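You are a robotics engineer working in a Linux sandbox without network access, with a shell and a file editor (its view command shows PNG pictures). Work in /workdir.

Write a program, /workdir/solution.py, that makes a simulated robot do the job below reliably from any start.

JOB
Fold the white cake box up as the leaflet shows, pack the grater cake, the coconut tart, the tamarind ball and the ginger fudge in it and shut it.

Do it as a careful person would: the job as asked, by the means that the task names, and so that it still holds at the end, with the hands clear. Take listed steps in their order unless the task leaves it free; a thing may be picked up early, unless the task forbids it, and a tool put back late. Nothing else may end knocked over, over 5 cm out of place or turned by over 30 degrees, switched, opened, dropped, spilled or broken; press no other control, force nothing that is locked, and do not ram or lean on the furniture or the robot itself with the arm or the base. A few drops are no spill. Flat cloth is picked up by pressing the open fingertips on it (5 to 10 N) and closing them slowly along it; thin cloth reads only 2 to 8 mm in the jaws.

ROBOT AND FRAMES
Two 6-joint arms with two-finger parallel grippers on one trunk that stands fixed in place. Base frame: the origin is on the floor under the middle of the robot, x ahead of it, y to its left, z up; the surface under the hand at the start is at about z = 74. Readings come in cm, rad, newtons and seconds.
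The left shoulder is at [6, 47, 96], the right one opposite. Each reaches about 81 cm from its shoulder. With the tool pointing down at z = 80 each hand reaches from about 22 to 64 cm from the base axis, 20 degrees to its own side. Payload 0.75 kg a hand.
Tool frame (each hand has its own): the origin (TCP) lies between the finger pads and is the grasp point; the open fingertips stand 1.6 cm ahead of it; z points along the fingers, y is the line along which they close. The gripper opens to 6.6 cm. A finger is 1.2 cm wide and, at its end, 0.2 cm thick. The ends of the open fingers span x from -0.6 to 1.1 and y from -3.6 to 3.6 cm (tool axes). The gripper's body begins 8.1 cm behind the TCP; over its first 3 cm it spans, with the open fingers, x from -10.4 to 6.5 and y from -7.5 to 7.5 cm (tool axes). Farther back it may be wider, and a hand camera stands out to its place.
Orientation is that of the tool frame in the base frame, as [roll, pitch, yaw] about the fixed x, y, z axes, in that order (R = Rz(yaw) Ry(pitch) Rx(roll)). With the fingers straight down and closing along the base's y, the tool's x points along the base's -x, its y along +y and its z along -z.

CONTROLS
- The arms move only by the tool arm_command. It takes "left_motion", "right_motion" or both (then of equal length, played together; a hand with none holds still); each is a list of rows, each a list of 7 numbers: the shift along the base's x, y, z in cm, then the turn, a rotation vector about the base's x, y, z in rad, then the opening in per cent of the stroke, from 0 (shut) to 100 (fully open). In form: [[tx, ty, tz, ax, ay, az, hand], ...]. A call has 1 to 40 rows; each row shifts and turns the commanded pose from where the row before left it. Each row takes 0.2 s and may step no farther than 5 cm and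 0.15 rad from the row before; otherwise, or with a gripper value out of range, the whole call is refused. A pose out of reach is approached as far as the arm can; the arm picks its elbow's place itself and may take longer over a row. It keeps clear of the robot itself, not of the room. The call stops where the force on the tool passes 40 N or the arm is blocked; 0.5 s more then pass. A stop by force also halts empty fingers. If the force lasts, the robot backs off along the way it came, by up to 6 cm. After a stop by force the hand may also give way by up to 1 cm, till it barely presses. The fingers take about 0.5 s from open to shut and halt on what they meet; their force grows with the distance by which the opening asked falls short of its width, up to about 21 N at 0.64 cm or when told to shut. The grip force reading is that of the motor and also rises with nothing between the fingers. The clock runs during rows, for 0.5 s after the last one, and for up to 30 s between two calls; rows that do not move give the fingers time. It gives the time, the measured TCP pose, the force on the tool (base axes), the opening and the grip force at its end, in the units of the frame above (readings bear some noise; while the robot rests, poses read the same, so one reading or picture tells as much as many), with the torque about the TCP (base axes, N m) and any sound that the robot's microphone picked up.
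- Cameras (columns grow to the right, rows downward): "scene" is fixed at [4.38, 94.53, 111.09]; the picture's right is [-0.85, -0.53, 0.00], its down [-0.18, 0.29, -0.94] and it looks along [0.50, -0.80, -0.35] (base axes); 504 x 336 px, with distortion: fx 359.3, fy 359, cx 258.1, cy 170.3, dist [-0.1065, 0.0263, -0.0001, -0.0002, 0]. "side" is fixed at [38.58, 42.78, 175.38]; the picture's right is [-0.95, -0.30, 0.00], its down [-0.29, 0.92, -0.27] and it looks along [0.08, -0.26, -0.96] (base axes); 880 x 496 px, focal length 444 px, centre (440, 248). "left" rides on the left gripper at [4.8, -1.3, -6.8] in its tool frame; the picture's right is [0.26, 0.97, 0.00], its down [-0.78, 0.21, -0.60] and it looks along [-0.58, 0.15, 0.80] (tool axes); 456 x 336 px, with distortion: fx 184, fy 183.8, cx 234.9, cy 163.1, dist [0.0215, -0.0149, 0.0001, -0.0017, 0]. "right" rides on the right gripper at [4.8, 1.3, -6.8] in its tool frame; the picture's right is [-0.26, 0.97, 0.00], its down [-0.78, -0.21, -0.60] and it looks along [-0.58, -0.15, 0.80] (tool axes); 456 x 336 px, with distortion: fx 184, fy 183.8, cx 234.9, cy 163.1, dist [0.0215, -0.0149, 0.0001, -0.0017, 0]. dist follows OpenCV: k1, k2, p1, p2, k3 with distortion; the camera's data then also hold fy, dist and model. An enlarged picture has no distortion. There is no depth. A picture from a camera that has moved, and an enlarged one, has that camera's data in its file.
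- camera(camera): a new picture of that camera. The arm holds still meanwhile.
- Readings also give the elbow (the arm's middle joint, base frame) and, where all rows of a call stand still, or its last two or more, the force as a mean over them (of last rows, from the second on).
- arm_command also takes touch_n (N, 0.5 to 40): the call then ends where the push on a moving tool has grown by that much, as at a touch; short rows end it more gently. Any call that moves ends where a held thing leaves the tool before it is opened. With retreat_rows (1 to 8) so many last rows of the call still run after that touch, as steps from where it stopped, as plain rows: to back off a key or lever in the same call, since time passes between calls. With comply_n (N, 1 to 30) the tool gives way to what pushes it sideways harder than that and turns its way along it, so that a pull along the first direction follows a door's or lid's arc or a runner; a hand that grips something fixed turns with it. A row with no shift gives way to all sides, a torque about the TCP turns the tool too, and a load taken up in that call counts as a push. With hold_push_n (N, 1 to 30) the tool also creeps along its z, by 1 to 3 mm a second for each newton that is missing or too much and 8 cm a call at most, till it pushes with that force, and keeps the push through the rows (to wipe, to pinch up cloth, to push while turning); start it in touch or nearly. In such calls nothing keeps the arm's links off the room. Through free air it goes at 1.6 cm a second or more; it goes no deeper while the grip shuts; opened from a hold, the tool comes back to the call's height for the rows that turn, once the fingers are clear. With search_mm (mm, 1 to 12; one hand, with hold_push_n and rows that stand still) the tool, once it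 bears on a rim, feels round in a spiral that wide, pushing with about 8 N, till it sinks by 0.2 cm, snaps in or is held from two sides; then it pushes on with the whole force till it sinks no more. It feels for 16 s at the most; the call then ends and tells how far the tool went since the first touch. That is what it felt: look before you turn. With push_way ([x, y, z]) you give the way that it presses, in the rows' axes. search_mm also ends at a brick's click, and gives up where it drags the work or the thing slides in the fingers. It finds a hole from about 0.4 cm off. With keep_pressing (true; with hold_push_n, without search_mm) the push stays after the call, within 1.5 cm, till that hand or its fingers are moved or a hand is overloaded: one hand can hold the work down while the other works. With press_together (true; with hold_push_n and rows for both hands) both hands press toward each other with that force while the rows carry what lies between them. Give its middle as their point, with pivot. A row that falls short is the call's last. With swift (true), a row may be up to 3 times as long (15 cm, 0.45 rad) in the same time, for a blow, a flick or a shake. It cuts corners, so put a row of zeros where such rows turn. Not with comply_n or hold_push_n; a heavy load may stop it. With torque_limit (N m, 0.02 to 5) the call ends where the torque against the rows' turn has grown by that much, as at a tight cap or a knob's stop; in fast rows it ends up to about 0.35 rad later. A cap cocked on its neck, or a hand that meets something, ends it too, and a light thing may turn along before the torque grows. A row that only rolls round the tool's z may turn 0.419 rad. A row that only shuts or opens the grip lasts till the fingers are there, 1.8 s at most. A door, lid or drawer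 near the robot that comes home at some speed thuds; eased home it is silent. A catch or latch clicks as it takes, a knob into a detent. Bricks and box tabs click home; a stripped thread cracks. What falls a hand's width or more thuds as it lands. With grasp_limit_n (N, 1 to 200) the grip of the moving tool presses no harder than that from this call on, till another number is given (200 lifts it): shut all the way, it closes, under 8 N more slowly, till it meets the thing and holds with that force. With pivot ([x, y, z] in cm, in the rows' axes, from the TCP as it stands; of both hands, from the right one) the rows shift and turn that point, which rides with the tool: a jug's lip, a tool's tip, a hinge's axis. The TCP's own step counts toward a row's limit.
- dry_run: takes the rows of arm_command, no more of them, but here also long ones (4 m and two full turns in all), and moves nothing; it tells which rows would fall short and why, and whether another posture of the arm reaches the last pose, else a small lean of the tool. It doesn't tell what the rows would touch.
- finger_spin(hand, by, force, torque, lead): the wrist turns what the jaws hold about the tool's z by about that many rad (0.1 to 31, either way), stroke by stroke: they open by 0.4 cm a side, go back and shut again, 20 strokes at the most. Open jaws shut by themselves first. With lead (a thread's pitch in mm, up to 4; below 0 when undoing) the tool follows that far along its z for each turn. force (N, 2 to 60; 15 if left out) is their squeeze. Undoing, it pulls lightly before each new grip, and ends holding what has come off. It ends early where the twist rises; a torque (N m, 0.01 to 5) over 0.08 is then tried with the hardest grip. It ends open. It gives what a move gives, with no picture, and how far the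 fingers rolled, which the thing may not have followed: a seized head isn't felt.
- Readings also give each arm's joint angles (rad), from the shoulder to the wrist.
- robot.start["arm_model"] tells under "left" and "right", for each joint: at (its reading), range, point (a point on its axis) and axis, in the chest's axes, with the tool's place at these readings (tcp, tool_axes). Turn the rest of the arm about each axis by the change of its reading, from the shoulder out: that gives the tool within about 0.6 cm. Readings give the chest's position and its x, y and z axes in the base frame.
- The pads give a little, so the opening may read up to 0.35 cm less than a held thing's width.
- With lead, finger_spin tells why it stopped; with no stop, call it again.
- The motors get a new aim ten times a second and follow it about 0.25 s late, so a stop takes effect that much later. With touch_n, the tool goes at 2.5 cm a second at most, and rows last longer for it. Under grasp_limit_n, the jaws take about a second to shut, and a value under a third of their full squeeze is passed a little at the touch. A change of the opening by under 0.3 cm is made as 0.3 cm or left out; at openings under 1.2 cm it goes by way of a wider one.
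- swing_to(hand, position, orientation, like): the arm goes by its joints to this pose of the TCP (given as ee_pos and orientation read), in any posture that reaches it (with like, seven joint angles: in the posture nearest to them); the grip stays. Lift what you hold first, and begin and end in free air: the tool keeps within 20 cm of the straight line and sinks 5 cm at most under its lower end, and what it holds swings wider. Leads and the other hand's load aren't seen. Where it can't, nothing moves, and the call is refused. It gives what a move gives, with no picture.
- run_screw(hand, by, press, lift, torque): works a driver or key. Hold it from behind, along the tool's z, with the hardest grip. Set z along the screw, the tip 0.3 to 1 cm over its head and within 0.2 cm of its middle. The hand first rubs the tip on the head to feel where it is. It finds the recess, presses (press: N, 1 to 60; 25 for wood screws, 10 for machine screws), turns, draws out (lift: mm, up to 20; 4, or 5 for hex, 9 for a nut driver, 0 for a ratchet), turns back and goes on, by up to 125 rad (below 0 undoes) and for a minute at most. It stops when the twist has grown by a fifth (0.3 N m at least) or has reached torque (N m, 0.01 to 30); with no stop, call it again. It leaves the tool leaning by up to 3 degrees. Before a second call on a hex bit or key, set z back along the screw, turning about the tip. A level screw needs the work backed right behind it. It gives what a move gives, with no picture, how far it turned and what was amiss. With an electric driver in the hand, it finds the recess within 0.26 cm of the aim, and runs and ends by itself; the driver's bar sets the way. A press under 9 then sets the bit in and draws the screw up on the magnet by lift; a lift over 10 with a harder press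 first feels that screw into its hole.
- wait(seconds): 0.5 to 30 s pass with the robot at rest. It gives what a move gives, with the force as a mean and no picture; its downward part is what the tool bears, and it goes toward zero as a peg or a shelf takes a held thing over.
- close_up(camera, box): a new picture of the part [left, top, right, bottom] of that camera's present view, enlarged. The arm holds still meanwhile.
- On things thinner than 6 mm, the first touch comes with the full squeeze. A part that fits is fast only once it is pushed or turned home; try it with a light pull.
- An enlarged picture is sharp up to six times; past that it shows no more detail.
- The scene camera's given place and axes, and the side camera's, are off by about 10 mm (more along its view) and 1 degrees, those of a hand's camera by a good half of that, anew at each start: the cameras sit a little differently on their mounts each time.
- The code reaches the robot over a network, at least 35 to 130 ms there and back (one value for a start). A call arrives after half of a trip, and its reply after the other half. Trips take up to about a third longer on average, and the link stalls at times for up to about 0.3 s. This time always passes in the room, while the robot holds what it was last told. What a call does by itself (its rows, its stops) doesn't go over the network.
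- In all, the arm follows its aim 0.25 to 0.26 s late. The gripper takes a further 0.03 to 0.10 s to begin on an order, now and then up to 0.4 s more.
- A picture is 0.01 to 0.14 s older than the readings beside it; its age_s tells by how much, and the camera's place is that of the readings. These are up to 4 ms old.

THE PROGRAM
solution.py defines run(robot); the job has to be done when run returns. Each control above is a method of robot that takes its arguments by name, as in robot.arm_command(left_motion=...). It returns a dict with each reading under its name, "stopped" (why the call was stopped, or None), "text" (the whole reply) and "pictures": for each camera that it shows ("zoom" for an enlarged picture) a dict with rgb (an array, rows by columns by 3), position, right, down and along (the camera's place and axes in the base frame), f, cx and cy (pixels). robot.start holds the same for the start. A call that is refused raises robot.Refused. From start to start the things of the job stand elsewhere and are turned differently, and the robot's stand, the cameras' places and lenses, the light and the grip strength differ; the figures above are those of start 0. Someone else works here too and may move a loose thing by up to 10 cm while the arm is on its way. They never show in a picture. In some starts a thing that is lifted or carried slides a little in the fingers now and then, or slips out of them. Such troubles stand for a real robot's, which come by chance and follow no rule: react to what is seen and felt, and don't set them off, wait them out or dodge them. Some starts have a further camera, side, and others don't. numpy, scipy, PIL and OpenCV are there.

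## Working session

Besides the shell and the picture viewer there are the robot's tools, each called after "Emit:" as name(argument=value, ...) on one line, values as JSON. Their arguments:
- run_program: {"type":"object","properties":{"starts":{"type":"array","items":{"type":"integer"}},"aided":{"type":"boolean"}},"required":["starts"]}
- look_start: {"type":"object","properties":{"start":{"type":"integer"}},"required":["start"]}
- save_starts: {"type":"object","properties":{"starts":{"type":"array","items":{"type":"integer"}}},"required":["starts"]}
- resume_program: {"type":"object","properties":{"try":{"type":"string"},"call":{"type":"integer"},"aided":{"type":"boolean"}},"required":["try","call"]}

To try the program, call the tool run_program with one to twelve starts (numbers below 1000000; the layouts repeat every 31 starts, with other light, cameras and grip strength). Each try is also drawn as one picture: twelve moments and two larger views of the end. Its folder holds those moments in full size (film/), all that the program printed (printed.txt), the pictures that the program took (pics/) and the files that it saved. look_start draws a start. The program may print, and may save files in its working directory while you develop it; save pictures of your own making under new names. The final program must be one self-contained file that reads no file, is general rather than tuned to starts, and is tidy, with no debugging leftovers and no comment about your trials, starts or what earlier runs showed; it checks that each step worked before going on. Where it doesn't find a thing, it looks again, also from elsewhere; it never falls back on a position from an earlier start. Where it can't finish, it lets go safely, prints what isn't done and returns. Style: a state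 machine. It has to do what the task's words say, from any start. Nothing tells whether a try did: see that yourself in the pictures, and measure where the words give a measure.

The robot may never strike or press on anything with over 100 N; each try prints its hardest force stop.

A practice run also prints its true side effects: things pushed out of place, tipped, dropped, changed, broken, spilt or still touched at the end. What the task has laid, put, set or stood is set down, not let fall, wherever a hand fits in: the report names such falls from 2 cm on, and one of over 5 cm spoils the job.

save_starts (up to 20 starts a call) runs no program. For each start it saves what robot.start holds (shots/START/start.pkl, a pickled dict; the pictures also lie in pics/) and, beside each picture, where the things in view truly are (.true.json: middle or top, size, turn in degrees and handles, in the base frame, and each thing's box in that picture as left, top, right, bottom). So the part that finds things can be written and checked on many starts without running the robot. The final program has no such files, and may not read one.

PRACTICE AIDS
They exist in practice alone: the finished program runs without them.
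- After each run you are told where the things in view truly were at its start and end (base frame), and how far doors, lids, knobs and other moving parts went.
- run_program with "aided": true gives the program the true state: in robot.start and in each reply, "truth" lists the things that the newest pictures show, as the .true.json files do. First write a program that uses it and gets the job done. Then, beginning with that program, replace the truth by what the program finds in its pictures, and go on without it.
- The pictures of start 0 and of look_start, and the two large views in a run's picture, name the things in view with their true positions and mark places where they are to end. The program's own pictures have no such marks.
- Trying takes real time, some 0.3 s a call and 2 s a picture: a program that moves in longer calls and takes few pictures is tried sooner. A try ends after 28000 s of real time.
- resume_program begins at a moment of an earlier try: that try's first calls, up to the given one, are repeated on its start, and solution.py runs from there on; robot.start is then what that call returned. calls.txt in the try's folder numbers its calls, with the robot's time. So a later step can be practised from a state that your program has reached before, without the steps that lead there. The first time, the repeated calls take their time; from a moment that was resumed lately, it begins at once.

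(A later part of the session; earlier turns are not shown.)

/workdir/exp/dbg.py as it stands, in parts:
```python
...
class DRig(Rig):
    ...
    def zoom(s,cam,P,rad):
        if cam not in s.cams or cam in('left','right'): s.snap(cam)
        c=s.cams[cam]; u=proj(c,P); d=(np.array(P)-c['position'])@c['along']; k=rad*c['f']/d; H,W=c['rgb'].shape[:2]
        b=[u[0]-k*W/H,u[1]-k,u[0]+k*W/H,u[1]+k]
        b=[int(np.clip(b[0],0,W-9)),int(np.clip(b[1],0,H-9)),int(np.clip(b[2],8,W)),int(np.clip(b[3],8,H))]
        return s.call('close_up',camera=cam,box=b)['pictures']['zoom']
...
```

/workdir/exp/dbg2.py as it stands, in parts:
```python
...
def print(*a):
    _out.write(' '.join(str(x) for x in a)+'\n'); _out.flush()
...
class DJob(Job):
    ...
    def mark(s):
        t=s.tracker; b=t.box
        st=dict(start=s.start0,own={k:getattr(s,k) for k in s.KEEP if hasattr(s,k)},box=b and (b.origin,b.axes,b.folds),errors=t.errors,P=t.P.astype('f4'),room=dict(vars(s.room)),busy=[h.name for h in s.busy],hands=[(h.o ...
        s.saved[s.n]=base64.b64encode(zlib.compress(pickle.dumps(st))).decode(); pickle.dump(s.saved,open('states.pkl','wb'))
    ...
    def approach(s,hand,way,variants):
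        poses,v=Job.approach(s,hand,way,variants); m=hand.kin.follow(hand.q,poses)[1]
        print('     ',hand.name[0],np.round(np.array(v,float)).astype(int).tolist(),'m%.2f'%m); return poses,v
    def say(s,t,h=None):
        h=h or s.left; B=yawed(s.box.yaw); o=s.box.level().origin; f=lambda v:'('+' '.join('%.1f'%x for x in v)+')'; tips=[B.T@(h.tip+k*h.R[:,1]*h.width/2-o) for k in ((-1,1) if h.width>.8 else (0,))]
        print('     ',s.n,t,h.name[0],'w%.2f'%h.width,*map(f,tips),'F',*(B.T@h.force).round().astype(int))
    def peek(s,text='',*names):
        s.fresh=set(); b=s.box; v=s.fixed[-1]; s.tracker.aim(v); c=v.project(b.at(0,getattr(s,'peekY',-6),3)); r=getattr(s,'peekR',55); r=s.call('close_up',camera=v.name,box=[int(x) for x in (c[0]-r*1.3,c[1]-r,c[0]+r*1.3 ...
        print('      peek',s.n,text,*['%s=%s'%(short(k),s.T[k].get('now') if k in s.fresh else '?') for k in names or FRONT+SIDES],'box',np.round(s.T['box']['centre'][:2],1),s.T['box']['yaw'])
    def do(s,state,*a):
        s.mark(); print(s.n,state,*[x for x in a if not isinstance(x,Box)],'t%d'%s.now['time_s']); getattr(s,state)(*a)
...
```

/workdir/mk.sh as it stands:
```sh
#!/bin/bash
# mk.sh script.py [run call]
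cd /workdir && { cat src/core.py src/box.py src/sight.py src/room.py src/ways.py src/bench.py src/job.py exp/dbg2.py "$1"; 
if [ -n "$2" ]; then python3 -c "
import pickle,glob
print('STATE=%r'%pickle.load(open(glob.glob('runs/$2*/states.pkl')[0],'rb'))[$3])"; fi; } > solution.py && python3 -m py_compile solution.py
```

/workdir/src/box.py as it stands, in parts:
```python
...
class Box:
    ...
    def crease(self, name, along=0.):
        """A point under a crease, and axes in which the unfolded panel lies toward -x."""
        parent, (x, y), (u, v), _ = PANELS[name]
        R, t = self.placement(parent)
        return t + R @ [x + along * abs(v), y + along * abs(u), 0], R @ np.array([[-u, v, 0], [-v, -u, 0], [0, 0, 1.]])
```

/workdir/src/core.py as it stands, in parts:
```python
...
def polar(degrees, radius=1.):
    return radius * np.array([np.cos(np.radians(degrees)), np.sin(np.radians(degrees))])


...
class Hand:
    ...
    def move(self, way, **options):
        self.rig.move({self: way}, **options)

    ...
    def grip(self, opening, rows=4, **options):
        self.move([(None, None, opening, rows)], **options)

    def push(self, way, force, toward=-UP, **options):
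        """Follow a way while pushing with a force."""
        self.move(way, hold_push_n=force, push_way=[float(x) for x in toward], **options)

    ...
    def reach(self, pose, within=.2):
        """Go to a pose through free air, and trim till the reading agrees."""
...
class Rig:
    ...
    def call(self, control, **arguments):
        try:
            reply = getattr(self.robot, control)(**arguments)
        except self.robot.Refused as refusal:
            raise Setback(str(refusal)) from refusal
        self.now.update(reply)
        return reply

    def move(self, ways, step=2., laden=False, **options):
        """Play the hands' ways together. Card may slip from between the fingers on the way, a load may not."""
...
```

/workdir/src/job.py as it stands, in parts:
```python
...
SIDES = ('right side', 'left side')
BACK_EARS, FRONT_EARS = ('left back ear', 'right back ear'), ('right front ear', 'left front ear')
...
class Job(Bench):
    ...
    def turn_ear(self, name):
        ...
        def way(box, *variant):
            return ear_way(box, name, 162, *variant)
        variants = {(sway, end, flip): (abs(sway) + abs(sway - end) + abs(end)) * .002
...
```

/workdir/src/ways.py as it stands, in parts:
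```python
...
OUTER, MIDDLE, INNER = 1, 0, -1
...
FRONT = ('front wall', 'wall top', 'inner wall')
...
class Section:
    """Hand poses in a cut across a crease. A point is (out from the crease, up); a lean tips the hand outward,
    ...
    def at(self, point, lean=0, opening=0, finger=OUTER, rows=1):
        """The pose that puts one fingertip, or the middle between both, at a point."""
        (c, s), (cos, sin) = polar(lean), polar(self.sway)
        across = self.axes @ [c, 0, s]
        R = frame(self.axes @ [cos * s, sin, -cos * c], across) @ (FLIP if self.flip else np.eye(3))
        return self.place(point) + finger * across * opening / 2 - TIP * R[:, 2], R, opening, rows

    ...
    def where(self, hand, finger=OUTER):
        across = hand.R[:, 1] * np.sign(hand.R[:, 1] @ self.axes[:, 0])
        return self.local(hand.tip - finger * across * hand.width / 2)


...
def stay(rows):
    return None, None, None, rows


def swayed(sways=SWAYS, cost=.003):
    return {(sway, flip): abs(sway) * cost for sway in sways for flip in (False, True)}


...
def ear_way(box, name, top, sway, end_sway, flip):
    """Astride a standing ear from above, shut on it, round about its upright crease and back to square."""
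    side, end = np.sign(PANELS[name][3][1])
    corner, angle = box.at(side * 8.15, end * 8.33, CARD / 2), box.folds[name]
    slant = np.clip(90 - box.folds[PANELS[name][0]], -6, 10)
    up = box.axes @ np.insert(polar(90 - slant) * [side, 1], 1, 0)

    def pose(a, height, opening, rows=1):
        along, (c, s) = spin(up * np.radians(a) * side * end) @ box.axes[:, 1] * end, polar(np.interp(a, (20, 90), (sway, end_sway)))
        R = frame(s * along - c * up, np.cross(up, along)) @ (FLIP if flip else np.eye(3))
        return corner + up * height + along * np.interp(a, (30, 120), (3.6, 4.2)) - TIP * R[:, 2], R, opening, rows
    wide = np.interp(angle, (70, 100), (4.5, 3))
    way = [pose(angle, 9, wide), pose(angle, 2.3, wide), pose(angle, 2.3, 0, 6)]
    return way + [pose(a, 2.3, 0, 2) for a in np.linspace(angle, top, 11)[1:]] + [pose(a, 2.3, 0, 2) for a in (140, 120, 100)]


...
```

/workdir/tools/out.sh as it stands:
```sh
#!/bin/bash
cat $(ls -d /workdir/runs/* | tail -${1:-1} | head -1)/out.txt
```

```bash
cd /workdir; tools/out.sh
```

```text
      400  l w5.51 (0.0 -10.9 4.7) (0.0 -5.4 5.5) F -9 9 4
      401  l w1.63 (0.0 -9.1 4.8) (0.0 -7.8 5.9) F -10 11 9
      peek 402 held fwall=86.4 top=37.9 inner=44.1 Rside=81.8 Lside=81.8 box [38.4 23.3] -9.0
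      403  l w1.97 (0.1 -12.8 5.1) (0.1 -10.8 5.1) F 2 -20 28
      peek 404 V fwall=84.2 top=48.0 inner=57.6 Rside=82.8 Lside=82.8 box [38.3 22. ] -9.0
      405  l w2.35 (-0.2 -8.4 -0.0) (-0.2 -6.0 0.0) F -2 1 2
EXC 405 425, in script
    left.move([F3(1.6,2.5,3),F3(1.1,2.5,4)]); j.peek('low')
    ~~~~~~~~~^^^^^^^^^^^^^^^^^^^^^^^^^^^^^^^
  File "solution.py", line 205, in move
    self.rig.move({self: way}, **options)
    ~~~~~~~~~~~~~^^^^^^^^^^^^^^^^^^^^^^^^
  File "solution.py", line 277, in move
    raise Setback(reply['stopped'])
<run_path>.Setback: stopped in row 7 (left hand): the force on the tool passed its limit at 45 N (the readings are from after the stop); the commanded pose is now the measured one

END 405
```

```bash
cd /workdir; ls runs/136_start0/film runs/136_start0/pics; cat runs/136_start0/calls.txt | tail -7; python3 - <<'E'
import cv2,glob,numpy as np
fs=sorted(glob.glob('runs/136_start0/pics/*zoom.png'))[-2:]
print(fs)
cv2.imwrite('view/a.png',np.hstack([cv2.resize(cv2.imread(f),(600,460)) for f in fs]))
E
```

```text
runs/136_start0/film:
00_531s.png
01_531s.png
02_531s.png
03_531s.png
04_531s.png
05_531s.png
06_547s.png
07_547s.png
08_547s.png
09_547s.png
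10_547s.png
11_547s.png

runs/136_start0/pics:
453_left.json
453_left.png
456_zoom.json
456_zoom.png
458_zoom.json
458_zoom.png
399 531.9 s camera
400 537.5 s arm_command
401 541.0 s arm_command
402 541.1 s close_up
403 545.3 s arm_command
404 545.3 s close_up
405 547.3 s arm_command
['runs/136_start0/pics/456_zoom.png', 'runs/136_start0/pics/458_zoom.png']
```

View /workdir/view/a.png

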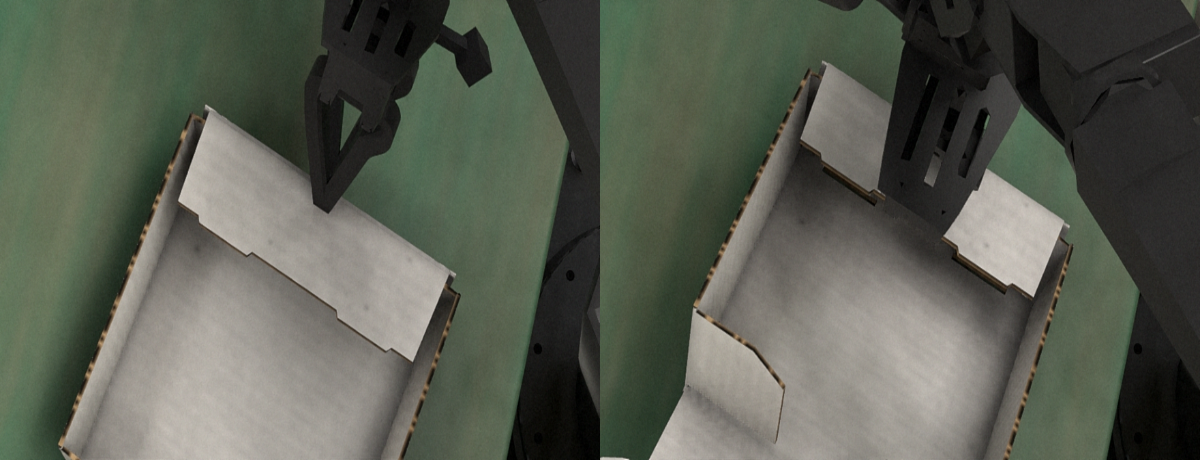

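```bash
cd /workdir; cat > exp/s4.py <<'E'
W0=1.4; DO=0; DZ=0
def script(j):
    left=j.left; j.peekY=-7; j.peekR=45; j.verbose='l'; j.busy={left}
    cut=Section(*j.box.crease('front wall'),0,False)
    o,z=cut.where(left,INNER); F2=lambda dy,z,lean,w,rows:cut.at((o+dy,z),lean,w,INNER,rows)
    left.move([F2(0,5.6,-32,0,5),F2(0,5.6,-32,5.5,12),F2(0,5.5,-15,5.5,3),F2(0,5.5,8,5.5,3)])
    F3=lambda z,w,rows=3,lean=0,o=.2:cut.at((o+DO,z+DZ),lean,w,OUTER,rows)
    left.move([F3(4.6,3.3,7,14),F3(4.6,2.2,3,28),F3(4.6,W0,5,40)]); j.peek('held'); j.mark()
    o,z=cut.where(left,INNER); w=left.width; print(o,z,left.q)
    rows=left.rows([F2(0,z-.6,36,w,3),F2(0,z-1.6,15,2.1,5),F2(0,1.8,5,2.1,10)],2)
    for a,b in ((0,3),(3,8),(8,11),(11,14),(14,18)):
        r=j.call('arm_command',left_motion=rows[a:b]); print(np.round(np.sum(rows[a:b],0),2),left.q,j.now['left_wrist_torque'],r['stopped']); j.peek()
    print(r['text'][:400])
E
./mk.sh exp/s4.py 124 399
```

```text
(no output)
```

Emit:
resume_program(try="124_start0", call=399, aided=true)

```text
start 0: the program ran to its end; ended at 549 s after 13 calls; force stops 0; side effects: sweet box front is still touched; sweet box inner is still touched; picture: runs/137_start0/film.png
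truly, at the start (base frame, cm): white cake box middle [41.0, 19.8, 74.1], turned 17.0 degrees; grater cake middle [45.0, -8.2, 75.5], turned -69.0 degrees; white cake box inside top [41.0, 19.9, 74.3], turned 17.0 degrees; coconut tart middle [47.3, -15.9, 75.4], turned -73.0 degrees; tamarind ball middle [53.0, -5.7, 75.7], turned -73.0 degrees; ginger fudge middle [55.4, -13.4, 75.4], turned 7.0 degrees; white cake box left side middle [30.9, 16.7, 74.1], turned to 0.0 degrees (shut 90.0, open 0.0); white cake box left front ear middle [34.1, 5.9, 74.1], turned to -0.0 degrees (shut 90.0, open 0.0); white cake box front wall middle [44.2, 9.1, 74.1], turned to -0.0 degrees (shut 90.0, open 0.0); white cake box wall top middle [45.0, 6.4, 74.1], turned to -0.0 degrees (shut 90.0, open 0.0); white cake box left back ear middle [27.7, 27.3, 74.1], turned to 0.0 degrees (shut 90.0, open 0.0); cooling tray middle [50.2, -10.8, 74.6], turned -73.0 degrees; white cake box inner wall middle [45.8, 3.8, 74.1], turned to 0.0 degrees (shut 90.0, open 0.0); white cake box back wall middle [37.9, 30.4, 74.1], turned to -0.0 degrees (shut 90.0, open 0.0); white cake box right side middle [51.2, 22.8, 74.1], turned to 0.0 degrees (shut 90.0, open 0.0); white cake box right front ear middle [54.4, 12.0, 74.1], turned to -0.0 degrees (shut 90.0, open 0.0)
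truly, at the end (base frame, cm): white cake box middle [38.5, 22.3, 78.1], turned -9.0 degrees; grater cake middle [45.0, -8.2, 75.5], turned -69.0 degrees; white cake box inside top [38.5, 22.4, 78.3], turned -9.0 degrees; coconut tart middle [47.3, -15.9, 75.4], turned -73.0 degrees; tamarind ball middle [53.0, -5.7, 75.7], turned -73.0 degrees; ginger fudge middle [55.4, -13.4, 75.4], turned 7.0 degrees; white cake box wall top middle [36.9, 12.2, 78.6], turned to 49.2 degrees (shut 90.0, open 0.0); white cake box inner wall middle [37.3, 14.6, 79.4], turned to 60.3 degrees (shut 90.0, open 0.0); white cake box front wall middle [37.1, 13.4, 76.2], turned to 84.6 degrees (shut 90.0, open 0.0); white cake box right front ear middle [42.6, 12.8, 76.7], turned to 88.6 degrees (shut 90.0, open 0.0); white cake box left front ear middle [31.6, 14.5, 76.7], turned to 88.6 degrees (shut 90.0, open 0.0); white cake box right side middle [46.6, 19.8, 80.2], turned to 83.4 degrees (shut 90.0, open 0.0); white cake box left side middle [30.0, 22.5, 80.2], turned to 83.4 degrees (shut 90.0, open 0.0); white cake box right back ear middle [45.2, 27.6, 84.4], turned to 85.1 degrees (shut 90.0, open 0.0); white cake box left back ear middle [33.9, 29.5, 84.4], turned to 83.3 degrees (shut 90.0, open 0.0); white cake box back wall middle [40.1, 31.8, 83.5], turned to 10.4 degrees (shut 90.0, open 0.0)
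truly, parts that move: white cake box left side turns from 90 (shut) to 0 (open) degrees: 0 at the start, 0 to 83.4 on the way, 83.4 at the end; white cake box left front ear turns from 90 (shut) to 0 (open) degrees: -0 at the start, -0 to 90.7 on the way, 88.6 at the end; white cake box front wall turns from 90 (shut) to 0 (open) degrees: -0 at the start, -0 to 87.1 on the way, 84.6 at the end; white cake box wall top turns from 90 (shut) to 0 (open) degrees: -0 at the start, -0 to 49.2 on the way, 49.2 at the end; white cake box left back ear turns from 90 (shut) to 0 (open) degrees: 0 at the start, 0 to 83.4 on the way, 83.3 at the end; white cake box inner wall turns from 90 (shut) to 0 (open) degrees: 0 at the start, 0 to 60.3 on the way, 60.3 at the end; white cake box back wall turns from 90 (shut) to 0 (open) degrees: -0 at the start, -0 to 10.4 on the way, 10.4 at the end; white cake box right side turns from 90 (shut) to 0 (open) degrees: 0 at the start, 0 to 83.4 on the way, 83.4 at the end
```

```bash
cd /workdir; tools/out.sh
```

```text
      400  l w5.47 (0.0 -10.9 4.8) (0.0 -5.5 5.5) F -8 9 4
      401  l w1.60 (0.0 -9.0 4.8) (0.1 -7.8 5.9) F -10 11 9
      peek 402 held fwall=87.1 top=37.1 inner=43.6 Rside=81.7 Lside=81.6 box [38.4 23.3] -9.0
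-0.8615007864400336 5.839470056953077 [ 1.01  0.93  1.11 -0.44  1.66  0.93]
      403  l w1.53 (0.1 -9.2 4.9) (0.1 -8.0 5.8) F 8 -13 8
[ 0.22 -0.02  0.91 -0.11  0.01  0.01 69.7 ] [ 0.99  0.88  1.17 -0.4   1.58  0.94] [0.47, 0.13, 0.04] None
      peek 404  fwall=84.6 top=40.7 inner=43.6 Rside=81.7 Lside=81.6 box [38.4 23.3] -9.0
      405  l w2.01 (0.1 -10.1 5.1) (0.1 -8.1 5.6) F 2 -5 18
[ -0.06   0.3   -0.76  -0.35   0.08  -0.02 143.94] [ 0.9   0.66  1.46 -0.19  1.19  0.84] [0.62, 0.29, 0.12] None
      peek 406  fwall=84.4 top=48.3 inner=48.1 Rside=81.7 Lside=81.7 box [38.5 23.3] -9.0
      407  l w1.97 (0.1 -10.6 5.3) (0.1 -8.7 5.6) F 0 -6 22
[-0.01  0.08 -0.7  -0.05  0.01 -0.   95.45] [ 0.89  0.63  1.5  -0.15  1.12  0.81] [0.66, 0.39, 0.16] None
      peek 408  fwall=84.3 top=48.6 inner=49.9 Rside=82.0 Lside=82.0 box [38.5 23.2] -9.0
      409  l w2.24 (0.2 -11.4 5.3) (0.2 -9.2 5.5) F -1 -7 27
[-0.02  0.08 -0.7  -0.05  0.01 -0.   95.45] [ 0.88  0.61  1.54 -0.11  1.04  0.79] [0.66, 0.56, 0.19] None
      peek 410  fwall=84.3 top=48.9 inner=54.3 Rside=82.6 Lside=82.6 box [38.6 23. ] -9.0
      411  l w2.01 (0.3 -12.4 5.2) (0.3 -10.4 5.2) F 1 -15 29
[ -0.03   0.1   -0.93  -0.07   0.01  -0.   127.27] [ 0.87  0.59  1.58 -0.04  0.95  0.74] [0.56, 0.48, 0.2] None
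      peek 412  fwall=84.6 top=49.2 inner=60.2 Rside=83.3 Lside=83.3 box [38.5 22.3] -9.0
time_s: 548.4
left_ee_pos: [37.21, 11.57, 80.84]
left_orientation: [3.105, 0.073, 2.95]
left_ft_force: [-0.9, -15.1, 28.9]
left_wrist_torque: [0.56, 0.48, 0.2]
left_width: 2.01
left_grasp_force: 0.0
left_joint angles: [0.88, 0.592, 0.0, 1.574, -0.091, 0.944, 0.74]
left_elbow: [19.8, 30.31, 117.61]
right_ee_pos: [36.88, -17.17, 97.71]
right_orientation: [3.1, 0.05, 3.137]
right_ft_force: [2.1, 2.2,
END 412
```

```bash
cd /workdir; cat > exp/s4.py <<'E'
W0=1.4; DO=0; DZ=0
def script(j):
    left=j.left; j.peekY=-7; j.peekR=45; j.verbose='l'; j.busy={left}
    cut=Section(*j.box.crease('front wall'),0,False)
    o,z=cut.where(left); w=1.55
    F3=lambda z,w,rows=3,lean=0,d=0:cut.at((o-d,z),lean,w,OUTER,rows)
    left.move([F3(3.7,w,5,25,.9),F3(1.6,1.8,10,8,2.)]); j.peek('V'); j.mark()
    o=cut.where(left)[0]
    left.move([F3(1.6,2.5,3),F3(1.1,2.5,4)]); j.peek('low')
    left.move([F3(1.4,0,8),stay(3)]); j.peek('squeezed'); j.mark()
    for lean in (10,-10,0):
        left.move([F3(1.4,0,6,lean),stay(2)]); j.peek('lean')
    left.grip(4,4); j.peek('open')
E
./mk.sh exp/s4.py 137 402
```

```text
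(no output)
```

Emit:
resume_program(try="137_start0", call=402, aided=true)

```text
start 0: the program ran to its end; ended at 545 s after 1 calls; force stops 1, the hardest at 45 N; side effects: sweet box inner is still touched; picture: runs/138_start0/film.png
truly, at the start (base frame, cm): white cake box middle [41.0, 19.8, 74.1], turned 17.0 degrees; grater cake middle [45.0, -8.2, 75.5], turned -69.0 degrees; white cake box inside top [41.0, 19.9, 74.3], turned 17.0 degrees; coconut tart middle [47.3, -15.9, 75.4], turned -73.0 degrees; tamarind ball middle [53.0, -5.7, 75.7], turned -73.0 degrees; ginger fudge middle [55.4, -13.4, 75.4], turned 7.0 degrees; white cake box left side middle [30.9, 16.7, 74.1], turned to 0.0 degrees (shut 90.0, open 0.0); white cake box left front ear middle [34.1, 5.9, 74.1], turned to -0.0 degrees (shut 90.0, open 0.0); white cake box front wall middle [44.2, 9.1, 74.1], turned to -0.0 degrees (shut 90.0, open 0.0); white cake box wall top middle [45.0, 6.4, 74.1], turned to -0.0 degrees (shut 90.0, open 0.0); white cake box left back ear middle [27.7, 27.3, 74.1], turned to 0.0 degrees (shut 90.0, open 0.0); cooling tray middle [50.2, -10.8, 74.6], turned -73.0 degrees; white cake box inner wall middle [45.8, 3.8, 74.1], turned to 0.0 degrees (shut 90.0, open 0.0); white cake box back wall middle [37.9, 30.4, 74.1], turned to -0.0 degrees (shut 90.0, open 0.0); white cake box right side middle [51.2, 22.8, 74.1], turned to 0.0 degrees (shut 90.0, open 0.0); white cake box right front ear middle [54.4, 12.0, 74.1], turned to -0.0 degrees (shut 90.0, open 0.0)
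truly, at the end (base frame, cm): white cake box middle [38.5, 23.3, 74.1], turned -9.0 degrees; grater cake middle [45.0, -8.2, 75.5], turned -69.0 degrees; white cake box inside top [38.5, 23.5, 74.3], turned -9.0 degrees; coconut tart middle [47.3, -15.9, 75.4], turned -73.0 degrees; tamarind ball middle [53.0, -5.7, 75.7], turned -73.0 degrees; ginger fudge middle [55.4, -13.4, 75.4], turned 7.0 degrees; white cake box wall top middle [37.1, 15.1, 79.3], turned to 41.4 degrees (shut 90.0, open 0.0); white cake box inner wall middle [37.6, 17.7, 79.4], turned to 51.4 degrees (shut 90.0, open 0.0); white cake box front wall middle [37.1, 14.8, 76.6], turned to 91.0 degrees (shut 90.0, open 0.0); white cake box right front ear middle [42.7, 14.5, 77.0], turned to 94.9 degrees (shut 90.0, open 0.0); white cake box left front ear middle [31.7, 16.3, 77.0], turned to 94.9 degrees (shut 90.0, open 0.0); white cake box right side middle [46.8, 21.9, 76.6], turned to 82.7 degrees (shut 90.0, open 0.0); white cake box left side middle [30.1, 24.7, 76.6], turned to 82.7 degrees (shut 90.0, open 0.0); white cake box right back ear middle [45.5, 30.8, 76.9], turned to 85.1 degrees (shut 90.0, open 0.0); white cake box left back ear middle [34.2, 32.8, 76.9], turned to 83.3 degrees (shut 90.0, open 0.0); white cake box back wall middle [40.3, 34.3, 74.6], turned to 9.5 degrees (shut 90.0, open 0.0)
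truly, parts that move: white cake box left side turns from 90 (shut) to 0 (open) degrees: 0 at the start, 0 to 82.7 on the way, 82.7 at the end; white cake box left front ear turns from 90 (shut) to 0 (open) degrees: -0 at the start, -0 to 94.9 on the way, 94.9 at the end; white cake box front wall turns from 90 (shut) to 0 (open) degrees: -0 at the start, -0 to 91 on the way, 91 at the end; white cake box wall top turns from 90 (shut) to 0 (open) degrees: -0 at the start, -0 to 42.9 on the way, 41.4 at the end; white cake box left back ear turns from 90 (shut) to 0 (open) degrees: 0 at the start, 0 to 83.4 on the way, 83.3 at the end; white cake box inner wall turns from 90 (shut) to 0 (open) degrees: 0 at the start, 0 to 53.6 on the way, 51.4 at the end; white cake box back wall turns from 90 (shut) to 0 (open) degrees: -0 at the start, -0 to 9.7 on the way, 9.5 at the end; white cake box right side turns from 90 (shut) to 0 (open) degrees: 0 at the start, 0 to 82.7 on the way, 82.7 at the end
```

```bash
cd /workdir; tools/out.sh
```

```text
      403  l w1.84 (0.1 -9.1 5.5) (0.1 -7.3 5.6) F -6 6 6
EXC 403 [F3(3.7,w,5,25,.9),F3(1.6,1.8,10,8,2.)]); j.peek('V'); j.mark()
    ~~~~~~~~~^^^^^^^^^^^^^^^^^^^^^^^^^^^^^^^^^^^^^^^^^
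  File "solution.py", line 205, in move
    self.rig.move({self: way}, **options)
    ~~~~~~~~~~~~~^^^^^^^^^^^^^^^^^^^^^^^^
  File "solution.py", line 277, in move
    raise Setback(reply['stopped'])
<run_path>.Setback: stopped in row 15 (left hand): the force on the tool passed its limit at 45 N (the readings are from after the stop); the commanded pose is now the measured one

END 403
```

```bash
cd /workdir; for r in 079 080; do echo == $r; cut -c1-200 runs/${r}_start0/out.txt | tail -12; sed -n '/^def run/,$p' runs/${r}_start0/solution.py | cut -c1-220; done; sed -n '/^def run/,$p' runs/081_start0/solution.py | cut -c1-220; for r in 130 131 132; do echo == $r; grep -A1 -E "^ +[0-9]+  l" runs/${r}_start0/out.txt | cut -c1-130 | head -12; done
```

```text
== 079
3 start A[-6.5  5.7] B[-6.1  5.8] l w0.4 tip [ 0.  -6.3  5.8] F [-6 11 20] [39.4, 22.6, 74.1] -5 0 Lbear=77 Lfear=96 Lside=80 Rbear=79 Rfear=96 Rside=80 fwall=91 innerwall=74 walltop=23
5 F2 A[-6.9  4.9] B[-6.4  4.9] l w0.5 tip [-0.2 -6.6  4.9] F [ 9 -3 14] [39.3, 22.6, 74.1] -5 0 Lfear=89 Lside=82 Rfear=89 Rside=82 fwall=88 innerwall=91 walltop=27
8 F2 A[-7.2  4.5] B[-6.6  4.4] l w0.6 tip [-0.5 -6.6  4.4] F [ 4 -1 12] [39.5, 22.3, 74.2] -5 0 innerwall=98
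11 F2 A[-7.3  4.2] B[-6.7  4. ] l w0.7 tip [-0.5 -6.5  4.1] F [ 3 -1  7] [39.8, 22.1, 74.2] -5 0 
14 F2 A[-8.3  3.9] B[-6.4  3. ] l w2.1 tip [-0.5 -5.9  3.4] F [-11   9  15] [40.0, 21.1, 74.2] -5 0 Lside=84 Rside=84 innerwall=109
17 F2 A[-9.7  4.1] B[-6.5  2.6] l w3.5 tip [-0.6 -5.3  3.3] F [-8  8  9] [40.1, 19.7, 74.2] -5 0 innerwall=106 walltop=24
20 F2 A[-10.9   3.4] B[-6.4  1.3] l w5.0 tip [-0.8 -4.2  2.4] F [-6  6  6] [39.7, 18.1, 74.2] -5 0 Lside=86 innerwall=111
def run(robot):
    r=DRig(robot); r.look(); h=r.left; h.opening=.6; X=(r.B.T@(h.tip-r.o))[0]
    e=Edge(r.W(X,0,0),r.B@yawed(90)); K=dict(hold_push_n=12,push_way=DOWN)
    r.say('start %s'%both(e,h))
    def about2(lean,w,rows,dy=0,**k):
        P=where_up(e,h)[::2]+[dy,0]; h.move([upper(e,P,lean,w,rows)],**k); r.say('F2 %s'%both(e,h),pic=(-8,8))
    about2(0,.6,4,**K); about2(-15,.6,4,**K); about2(-25,.6,4,**K); about2(-25,2,4,**K); about2(-25,3.5,4,**K); about2(-25,5,4,**K)
    r.save()
== 080
5 F2 A[-10.9   4.4] B[-5.4  3.9] l w5.5 tip [-0.3 -8.8  4.1] F [-7  8  4] [39.3, 22.2, 74.2] -6 0 Lbear=77 Lfear=89 Lside=84 Rbear=79 Rfear=89 Rside=84 fwall=88 innerwall=100 walltop=26
9 down A[-11.    2.9] B[-5.4  2.5] l w5.5 tip [-0.4 -8.7  2.7] F [-8  8 11] [39.3, 22.1, 74.1] -6 0 innerwall=112 walltop=31
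10  l w5.5 tip [-0.4 -8.7  2.7] F [-8  8 11] [39.3, 22.1, 74.1] -6 0 
13 near A[-8.5  2. ] B[-5.9  1.5] l w2.7 tip [ -0.7 -11.    1.7] F [ 8 -8  1] [39.3, 25.3, 74.2] -5 0 Lfear=84 Rfear=84 fwall=56 innerwall=60 walltop=13
15 squeezed A[-8.1  1.7] B[-7.5  1.8] l w0.6 tip [-0.4 -9.5  1.7] F [-8 11  8] [39.4, 23.3, 74.2] -2 0 Lfear=87 Rfear=87 fwall=75 innerwall=24 walltop=6
18 lean A[-8.4  1.5] B[-7.7  1.6] l w0.7 tip [-0.3 -9.8  1.5] F [-3 11 15] [39.4, 23.3, 74.2] -2 0 Lfear=85 Rfear=85 fwall=66 innerwall=26 walltop=8
21 lean A[-8.7  1. ] B[-8.1  1.2] l w0.7 tip [-0.3 -9.8  1.1] F [-2 12 15] [39.1, 23.0, 74.2] -3 0 fwall=60 walltop=6
def run(robot):
    r=DRig(robot); r.look(); h=r.left; h.opening=0; X=(r.B.T@(h.tip-r.o))[0]
    e=Edge(r.W(X,0,0),r.B@yawed(90)); s=2.8; d=lambda a:np.array([-np.cos(np.radians(a)),np.sin(np.radians(a))])
    H=(e.A.T@(h.tip-e.H))[::2]-s*d(142); K=dict(hold_push_n=12,push_way=DOWN)
    F1=lambda th,lean,w,rows=2:lower(e,H+s*d(th),lean,w,rows)
    F2=lambda th,lean,w,rows=2:upper(e,H+s*d(th),lean,w,rows)
    h.move([F1(147,-45,1.2,3),F1(157,-30,3,3),F1(168,-10,4.2,3),F1(180,12,4.2,3),F1(180,12,0,6),F1(180,12,0,2),
            F2(180,-15,0,4),F2(180,-42,0,4),F2(180,-42,5.5,12),F2(180,-25,5.5,4),F2(185,-5,5.5,4)]); r.say('F2 %s'%both(e,h),pic=(-8,10))
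    for k in range(4):
        h.shift(e.A@[-.25,0,0],rows=5,**K); z=where_up(e,h)[2]; r.say('down %s'%both(e,h))
        if z<3.6: break
    P=where_up(e,h)[::2]; r.say('',pic=(-8,10))
    h.move([upper(e,P,-10,2.6,5)],hold_push_n=8,push_way=DOWN); r.say('near %s'%both(e,h))
    Q=e.where(h)[::2]*[-1,1]
    h.move([lower(e,Q,0,1.4,6),lower(e,Q,4,0,6)],hold_push_n=6,push_way=DOWN); r.say('squeezed %s'%both(e,h),pic=(-8,10))
    for lean in (12,20):
        Q=e.where(h)[::2]*[-1,1]; h.move([lower(e,Q,lean,0,6)],hold_push_n=15,push_way=DOWN); r.say('lean %s'%both(e,h),pic=(-8,10))
    r.save()
def run(robot):
    r=DRig(robot); r.look(); h=r.left; h.opening=0; X=(r.B.T@(h.tip-r.o))[0]
    e=Edge(r.W(X,0,0),r.B@yawed(90)); s=2.8; d=lambda a:np.array([-np.cos(np.radians(a)),np.sin(np.radians(a))])
    H=(e.A.T@(h.tip-e.H))[::2]-s*d(142)
    F1=lambda th,lean,w,rows=2:lower(e,H+s*d(th)+[0,.6*min(1,(lean+50)/50)],lean,w,rows)
    h.move([F1(147,-45,1.2,3),F1(157,-30,3,3),F1(168,-10,4.2,3),F1(180,14,4.2,3),F1(180,14,0,6),F1(180,0,0,3)]); r.say('F1 %s'%both(e,h),pic=(-8,10))
    Y=where_up(e,h)[0]; F2=lambda dy,z,lean,w,rows=2:upper(e,(Y+dy,z),lean,w,rows)
    h.move([F2(0,5.2,-32,0,5),F2(0,5.2,-32,5.5,12),F2(0,5,-15,5.5,3),F2(-.1,4.7,0,5.5,3),F2(-.1,4.7,0,3.4,6)]); r.say('F2 %s'%both(e,h),pic=(-8,10))
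    Y=e.where(h)[0]*-1; F1=lambda z,w,lean=0,rows=3:lower(e,(Y,z),lean,w,rows)
    h.move([F1(3.9,2.9),F1(3.3,2.4),F1(2.8,1.8)]); r.say('V %s'%both(e,h),pic=(-8,10))
    h.move([F1(2.5,1.2),F1(2.3,0,0,6)]); r.say('squeezed %s'%both(e,h),pic=(-8,10))
    for lean in (8,16):
        Q=e.where(h)[::2]*[-1,1]; h.move([lower(e,Q,lean,0,6)],hold_push_n=15,push_way=DOWN); r.say('lean %s'%both(e,h),pic=(-8,10))
    r.save()
== 130
      177  l w0.31 (5.6 -2.7 2.2) F 2 -11 9
      178  l w1.90 (4.3 -0.8 0.9) (6.0 -0.8 1.8) F 1 4 0
      peek 179 half Rside=134.2 box [43. 22.] 12.0
      180  l w2.38 (3.8 -1.4 1.4) (6.2 -1.3 1.5) F 0 10 12
      peek 181 fork Rside=137.7 box [42.9 22. ] 13.0
      182  l w4.45 (1.1 -1.5 1.3) (5.6 -1.4 1.3) F 17 5 14
      peek 183 flat Rside=139.5 box [42.2 21.8] 15.0
--
      206  l w0.31 (-5.6 -2.2 2.6) F -11 6 11
      207  l w1.77 (-5.5 -2.0 2.3) (-3.9 -2.0 1.5) F 4 -7 6
      peek 208 half Lside=139.8 box [42.9 22.3] 10.0
      209  l w2.55 (-5.0 -2.1 1.7) (-2.4 -2.1 1.7) F -3 -2 12
== 131
== 132
      175  l w0.31 (5.7 -2.8 2.2) F 2 -10 7
      peek 176 rolled Rside=139.4 box [43.6 22.1] 11.0
      177  l w2.52 (5.0 -1.6 0.6) (6.4 -1.5 2.7) F 13 -13 13
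      peek 178 anchor Rside=128.8 box [43.3 22.1] 11.0
      179  l w1.77 (4.8 -1.5 0.5) (6.1 -1.6 1.7) F 3 4 15
      peek 180 160 Rside=139.0 box [43.3 22.1] 11.0
      181  l w2.58 (3.2 -1.7 0.9) (5.6 -1.7 1.6) F 4 8 19
      peek 182 170 Rside=144.6 box [43.  21.9] 12.0
```

```bash
cd /workdir; cut -c1-200 runs/078_start0/out.txt | tail -8; sed -n '/^def script/,$p' runs/124_start0/solution.py | grep -v ^STATE | cut -c1-250 | head -14; python3 -c "
import pickle;print(list(pickle.load(open('runs/124_start0/states.pkl','rb'))))"; head -20 runs/124_start0/out.txt | cut -c1-170
```

```text
4 F1 A[-5.5  5.7] B[-5.1  5.8] l w0.4 tip [ 0.  -6.3  5.8] F [-5 12 22] [39.4, 22.6, 74.1] -5 0 Lbear=77 Lfear=96 Lside=80 Rbear=79 Rfear=96 Rside=80 fwall=91 innerwall=73 walltop=23
8 F2 A[-11.5   4.8] B[-6.2  3.3] l w5.5 tip [ -0.6 -10.4   4.1] F [-6  4  2] [39.1, 23.1, 74.2] -6 0 Lfear=80 Lside=82 Rfear=80 Rside=82 fwall=47 innerwall=54 walltop=12
11 down A[-11.2   1.5] B[-5.9  0.2] l w5.5 tip [ -0.8 -10.9   0.8] F [-7  5 16] [39.2, 23.9, 74.2] -6 0 Lfear=78 Rfear=78 fwall=42 innerwall=46
12  l w5.5 tip [ -0.8 -10.9   0.8] F [-7  5 16] [39.2, 23.9, 74.2] -6 0 
15 near A[-9.6  0.9] B[-6.4  0.2] l w3.2 tip [ -0.7 -10.2   0.5] F [-6  0 13] [39.3, 23.8, 74.2] -4 0 Lfear=84 Lside=79 Rfear=84 Rside=79 fwall=66
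17 squeezed A[-8.7  1.4] B[-8.4  1.4] l w0.3 tip [-0.3 -9.2  1.4] F [-8 13 10] [39.2, 22.2, 74.2] -1 0 Lfear=87 Rfear=87 fwall=80 innerwall=19 walltop=0
20 lean A[-9.1  1.4] B[-8.8  1.4] l w0.3 tip [-0.2 -9.3  1.4] F [-1  9 15] [39.3, 21.9, 74.2] -3 0 fwall=74
23 lean A[-9.3  1.3] B[-9.   1.4] l w0.3 tip [-0.1 -9.5  1.4] F [ 0 10 17] [38.8, 21.9, 74.2] -3 0 Lfear=83 Rfear=83 fwall=65
def script(j):
    left=j.left; j.peekY=-7; j.peekR=45; j.verbose='l'; j.busy={left}
    j.expect(j.box.stood(*j.box.at(0,1.5)[:2],j.box.yaw),slide=1,turn=2,folds={'front wall':(86,7),'wall top':(42,10),'inner wall':(50,10)}); j.look(); j.mark()
    cut=Section(*j.box.crease('front wall'),0,False)
    o,z=cut.where(left,INNER); print(o,z); F2=lambda dy,z,lean,w,rows:cut.at((o+dy,z),lean,w,INNER,rows)
    left.move([F2(0,5.6,-32,0,5),F2(0,5.6,-32,5.5,12),F2(0,5.4,-15,5.5,3),F2(0,4.9,0,5.5,3)]); j.peek('astride')
    F3=lambda z,w,rows=3,lean=0,o=.35:cut.at((o,z),lean,w,OUTER,rows)
    left.move([F3(4.7,3.3,7),F3(4.3,2.9)]); j.peek('held')
    left.move([F3(3.8,2.4),F3(3.3,1.8)]); j.peek('V')
    left.move([F3(3.1,2.4),F3(1.8,2.4,6)]); j.peek('low')
    left.move([F3(1.8,0,10),stay(4)]); j.peek('squeezed')
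    for lean in (10,-10):
        left.move([cut.at(cut.where(left),lean,0,OUTER,6)]); j.peek('lean')
    left.grip(4,4); j.peek('open')
[399, 415]
   399 0.90 1.3s (38.4 23.0 -9) d[-0.4 -0.2  0.1] 0 fwall=85/83 top=38/41 inner=56/54 bwall=11/10 lid=11/? Lside=80/81 Lfear=87/88 Lbear=84/83 Rside=80/81 Rfear=86/88 Rbe
-3.0540936302277872 5.800836319244301
      400  l w5.51 (0.1 -11.0 5.1) (0.0 -5.5 5.1) F -9 8 5
      peek 401 astride fwall=87.6 top=40.3 inner=63.2 box [38.4 22.9] -9.0
      402  l w3.09 (0.0 -9.3 4.5) (0.0 -6.2 4.5) F -9 6 10
      peek 403 held fwall=90.8 top=37.3 inner=77.2 box [38.4 22.7] -9.0
      404  l w2.35 (0.1 -9.4 3.9) (0.1 -7.1 3.9) F -10 7 17
      peek 405 V fwall=88.8 top=32.5 inner=104.4 box [38.4 22.7] -9.0
      406  l w2.55 (0.0 -9.1 1.6) (-0.0 -6.5 1.5) F 4 -7 14
      peek 407 low fwall=89.9 top=44.6 inner=111.8 box [38.3 23. ] -9.0
      408  l w0.85 (-0.3 -8.9 1.0) (-0.3 -8.1 1.0) F -8 7 1
      peek 409 squeezed fwall=90.5 top=59.1 inner=120.3 box [38.  23.1] -8.0
      410  l w0.85 (-0.0 -9.3 0.9) (-0.0 -8.5 1.1) F -10 9 4
      peek 411 lean fwall=90.5 top=59.8 inner=119.6 box [38.2 22.7] -8.0
      412  l w1.02 (0.1 -9.8 1.3) (0.1 -8.8 1.1) F 9 -6 2
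      peek 413 lean fwall=90.5 top=60.5 inner=119.0 box [38.3 22.4] -8.0
      414  l w4.01 (-0.0 -11.3 1.5) (-0.0 -7.3 0.7) F 0 1 0
      peek 415 open fwall=86.2 top=40.4 inner=94.8 box [38.1 21.5] -8.0
END 415
```

```bash
cd /workdir; cat > exp/s4.py <<'E'
def script(j):
    left=j.left; j.peekY=-7; j.peekR=45
    if j.n<390:
        poses,v=j.approach(left,roll_way,swayed((0,-10,10,-20,20)))
        left.reach(poses[1],.3); left.move(poses[2:5]); left.push(poses[5:],4); j.busy={left}
    j.verbose='l'; j.say(''); j.peek('rolled',*FRONT,*SIDES,'left front ear'); j.mark()
    cut=Section(*j.box.crease('front wall'),0,False)
    H=cut.where(left,MIDDLE)-polar(154,2.8); print(H)
    F1=lambda th,lean,w,rows,d: cut.at(H+polar(th,2.8)+[-d,.4],lean,w,OUTER,rows)
    for p in (F1(163,-50,1.2,3,.3),F1(172,-30,3,3,.6),F1(182,-10,4.2,3,1.),F1(190,14,4.2,3,1.5),F1(200,14,4.2,3,2),F1(210,14,4.2,3,2.5)):
        left.move([p]); j.peek('',*FRONT,*SIDES,'left front ear'); j.mark()
E
./mk.sh exp/s4.py 121 379
```

```text
(no output)
```

Emit:
resume_program(try="121_start0", call=379, aided=true)

```text
start 0: the program ran to its end; ended at 533 s after 21 calls; force stops 0; side effects: sweet box inner is still touched; picture: runs/139_start0/film.png
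truly, at the start (base frame, cm): white cake box middle [41.0, 19.8, 74.1], turned 17.0 degrees; grater cake middle [45.0, -8.2, 75.5], turned -69.0 degrees; white cake box inside top [41.0, 19.9, 74.3], turned 17.0 degrees; coconut tart middle [47.3, -15.9, 75.4], turned -73.0 degrees; tamarind ball middle [53.0, -5.7, 75.7], turned -73.0 degrees; ginger fudge middle [55.4, -13.4, 75.4], turned 7.0 degrees; white cake box left side middle [30.9, 16.7, 74.1], turned to 0.0 degrees (shut 90.0, open 0.0); white cake box left front ear middle [34.1, 5.9, 74.1], turned to -0.0 degrees (shut 90.0, open 0.0); white cake box front wall middle [44.2, 9.1, 74.1], turned to -0.0 degrees (shut 90.0, open 0.0); white cake box wall top middle [45.0, 6.4, 74.1], turned to -0.0 degrees (shut 90.0, open 0.0); white cake box left back ear middle [27.7, 27.3, 74.1], turned to 0.0 degrees (shut 90.0, open 0.0); cooling tray middle [50.2, -10.8, 74.6], turned -73.0 degrees; white cake box inner wall middle [45.8, 3.8, 74.1], turned to 0.0 degrees (shut 90.0, open 0.0); white cake box back wall middle [37.9, 30.4, 74.1], turned to -0.0 degrees (shut 90.0, open 0.0); white cake box right side middle [51.2, 22.8, 74.1], turned to 0.0 degrees (shut 90.0, open 0.0); white cake box right front ear middle [54.4, 12.0, 74.1], turned to -0.0 degrees (shut 90.0, open 0.0)
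truly, at the end (base frame, cm): white cake box middle [39.3, 23.4, 74.1], turned -7.0 degrees; grater cake middle [45.0, -8.2, 75.5], turned -69.0 degrees; white cake box inside top [39.3, 23.6, 74.3], turned -7.0 degrees; coconut tart middle [47.3, -15.9, 75.4], turned -73.0 degrees; tamarind ball middle [53.0, -5.7, 75.7], turned -73.0 degrees; ginger fudge middle [55.4, -13.4, 75.4], turned 7.0 degrees; white cake box inner wall middle [38.6, 17.9, 79.4], turned to 59.0 degrees (shut 90.0, open 0.0); white cake box wall top middle [38.2, 15.3, 79.3], turned to 33.2 degrees (shut 90.0, open 0.0); white cake box front wall middle [38.2, 15.0, 76.6], turned to 92.5 degrees (shut 90.0, open 0.0); white cake box left front ear middle [32.6, 16.6, 77.0], turned to 103.8 degrees (shut 90.0, open 0.0); white cake box right front ear middle [44.0, 15.2, 77.0], turned to 103.8 degrees (shut 90.0, open 0.0); white cake box left side middle [30.8, 24.5, 76.6], turned to 80.9 degrees (shut 90.0, open 0.0); white cake box right side middle [47.7, 22.4, 76.6], turned to 80.9 degrees (shut 90.0, open 0.0); white cake box right back ear middle [46.1, 31.2, 77.0], turned to 85.3 degrees (shut 90.0, open 0.0); white cake box left back ear middle [34.5, 32.7, 77.0], turned to 83.4 degrees (shut 90.0, open 0.0); white cake box back wall middle [40.6, 34.5, 74.6], turned to 9.7 degrees (shut 90.0, open 0.0)
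truly, parts that move: white cake box left side turns from 90 (shut) to 0 (open) degrees: 0 at the start, 0 to 80.9 on the way, 80.9 at the end; white cake box left front ear turns from 90 (shut) to 0 (open) degrees: -0 at the start, -0 to 105 on the way, 103.8 at the end; white cake box front wall turns from 90 (shut) to 0 (open) degrees: -0 at the start, -0 to 92.8 on the way, 92.5 at the end; white cake box wall top turns from 90 (shut) to 0 (open) degrees: -0 at the start, -0 to 38.7 on the way, 33.2 at the end; white cake box left back ear turns from 90 (shut) to 0 (open) degrees: 0 at the start, 0 to 83.5 on the way, 83.4 at the end; white cake box inner wall turns from 90 (shut) to 0 (open) degrees: 0 at the start, 0 to 59 on the way, 59 at the end; white cake box back wall turns from 90 (shut) to 0 (open) degrees: -0 at the start, -0 to 9.8 on the way, 9.7 at the end; white cake box right side turns from 90 (shut) to 0 (open) degrees: 0 at the start, 0 to 80.9 on the way, 80.9 at the end
```

```bash
cd /workdir; tools/out.sh
```

```text
   383 0.86 0.6s (38.6 21.1 -8) d[-0.4 -0.2  0. ] -0 fwall=49/48 inner=5/12 bwall=10/? lid=10/? Lside=80/80 Lfear=87/86 Lbear=84/84 Rside=80/80 Rfear=86/84 Rbear=86/85
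      l [0, 0] m0.26
      387  l w0.20 (0.1 -4.7 6.9) F -3 -1 6
      peek 388 rolled fwall=91.9 top=22.0 inner=40.4 Rside=79.8 Lside=79.7 Lfear=99.6 box [39.1 22.3] -7.0
[-1.41  5.66]
      389  l w1.29 (0.4 -4.5 7.2) (0.4 -3.6 6.2) F -2 0 -1
      peek 390  fwall=92.3 top=21.2 inner=34.2 Rside=79.7 Lside=79.7 Lfear=102.0 box [39.4 22.8] -7.0
      391  l w3.09 (0.3 -3.9 6.8) (0.3 -1.2 5.2) F 0 0 0
      peek 392  fwall=92.8 top=25.8 inner=38.4 Rside=79.7 Lside=79.6 Lfear=105.0 box [39.4 23.2] -7.0
      393  l w4.28 (0.1 -3.5 6.0) (0.1 0.8 5.2) F -7 5 8
      peek 394  fwall=92.7 top=38.7 inner=40.6 Rside=79.6 Lside=79.6 Lfear=104.4 box [39.3 23.4] -7.0
      395  l w4.25 (0.1 -3.4 5.9) (0.1 0.7 6.9) F -5 2 11
      peek 396  fwall=92.7 top=37.3 inner=45.9 Rside=79.9 Lside=79.9 Lfear=104.4 box [39.3 23.4] -7.0
      397  l w4.32 (0.1 -3.4 5.7) (0.1 0.8 6.6) F 9 -16 22
      peek 398  fwall=92.6 top=33.1 inner=56.3 Rside=80.3 Lside=80.3 Lfear=103.8 box [39.3 23.4] -7.0
      399  l w4.35 (0.1 -3.3 5.5) (0.1 0.9 6.5) F 7 -20 32
      peek 400  fwall=92.5 top=33.2 inner=58.9 Rside=80.9 Lside=80.9 Lfear=103.8 box [39.3 23.4] -7.0
END 400
```

```bash
cd /workdir; cat exp/s3.py; python3 -c "
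import pickle;print(list(pickle.load(open('runs/121_start0/states.pkl','rb'))))"; cut -c1-200 runs/121_start0/out.txt | grep -E "^[0-9]"
```

```text
def script(j):
    for e in BACK_EARS: j.do('turn_ear',e)
    j.do('soften_back'); j.do('release_front'); j.do('carry',j.stand(2))
    for e in FRONT_EARS: j.do('turn_front_ear',e)
    j.verbose='r'; j.do('lift_front')
[238, 253, 268, 283, 288, 300, 328, 355, 379]
238 turn_ear left back ear t299
253 turn_ear right back ear t324
268 soften_back t348
283 release_front t368
288 carry t375
300 turn_front_ear right front ear t394
328 turn_front_ear left front ear t438
355 lift_front t480
```

```bash
cd /workdir; python3 - <<'E'
import re
p='src/job.py'; s=open(p).read()
s=s.replace("return ear_way(box, name, 162, *variant)","return ear_way(box, name, 162 if name in BACK_EARS else 138, *variant)")
open(p,'w').write(s)
p='src/ways.py'; s=open(p).read()
s=s.replace("for a in (140, 120, 100)]","for a in np.linspace(top, .6 * top + 3, 4)[1:]]")
open(p,'w').write(s)
E
cat > exp/s4.py <<'E'
def script(j):
    left=j.left; j.peekY=-7; j.peekR=45
    if j.n<310:
        for e in FRONT_EARS: j.do('turn_front_ear',e)
        j.do('lift_front'); j.mark()
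        poses,v=j.approach(left,roll_way,swayed((0,-10,10,-20,20)))
        left.reach(poses[1],.3); left.move(poses[2:5]); left.push(poses[5:],4); j.busy={left}
    j.verbose='l'; j.say(''); j.peek('rolled',*FRONT,*SIDES,'left front ear'); j.mark()
    cut=Section(*j.box.crease('front wall'),0,False)
    H=cut.where(left,MIDDLE)-polar(154,2.8); print(H)
    F1=lambda th,lean,w,rows,d: cut.at(H+polar(th,2.8)+[-d,.4],lean,w,OUTER,rows)
    for p in (F1(163,-50,1.2,3,0),F1(172,-30,3,3,0),F1(182,-10,4.2,3,.1),F1(190,14,4.2,3,.2),F1(200,14,4.2,3,.3),F1(210,14,4.2,3,.4)):
        left.move([p]); j.peek('',*FRONT,*SIDES,'left front ear'); j.mark()
E
./mk.sh exp/s4.py 121 300
```

```text
(no output)
```

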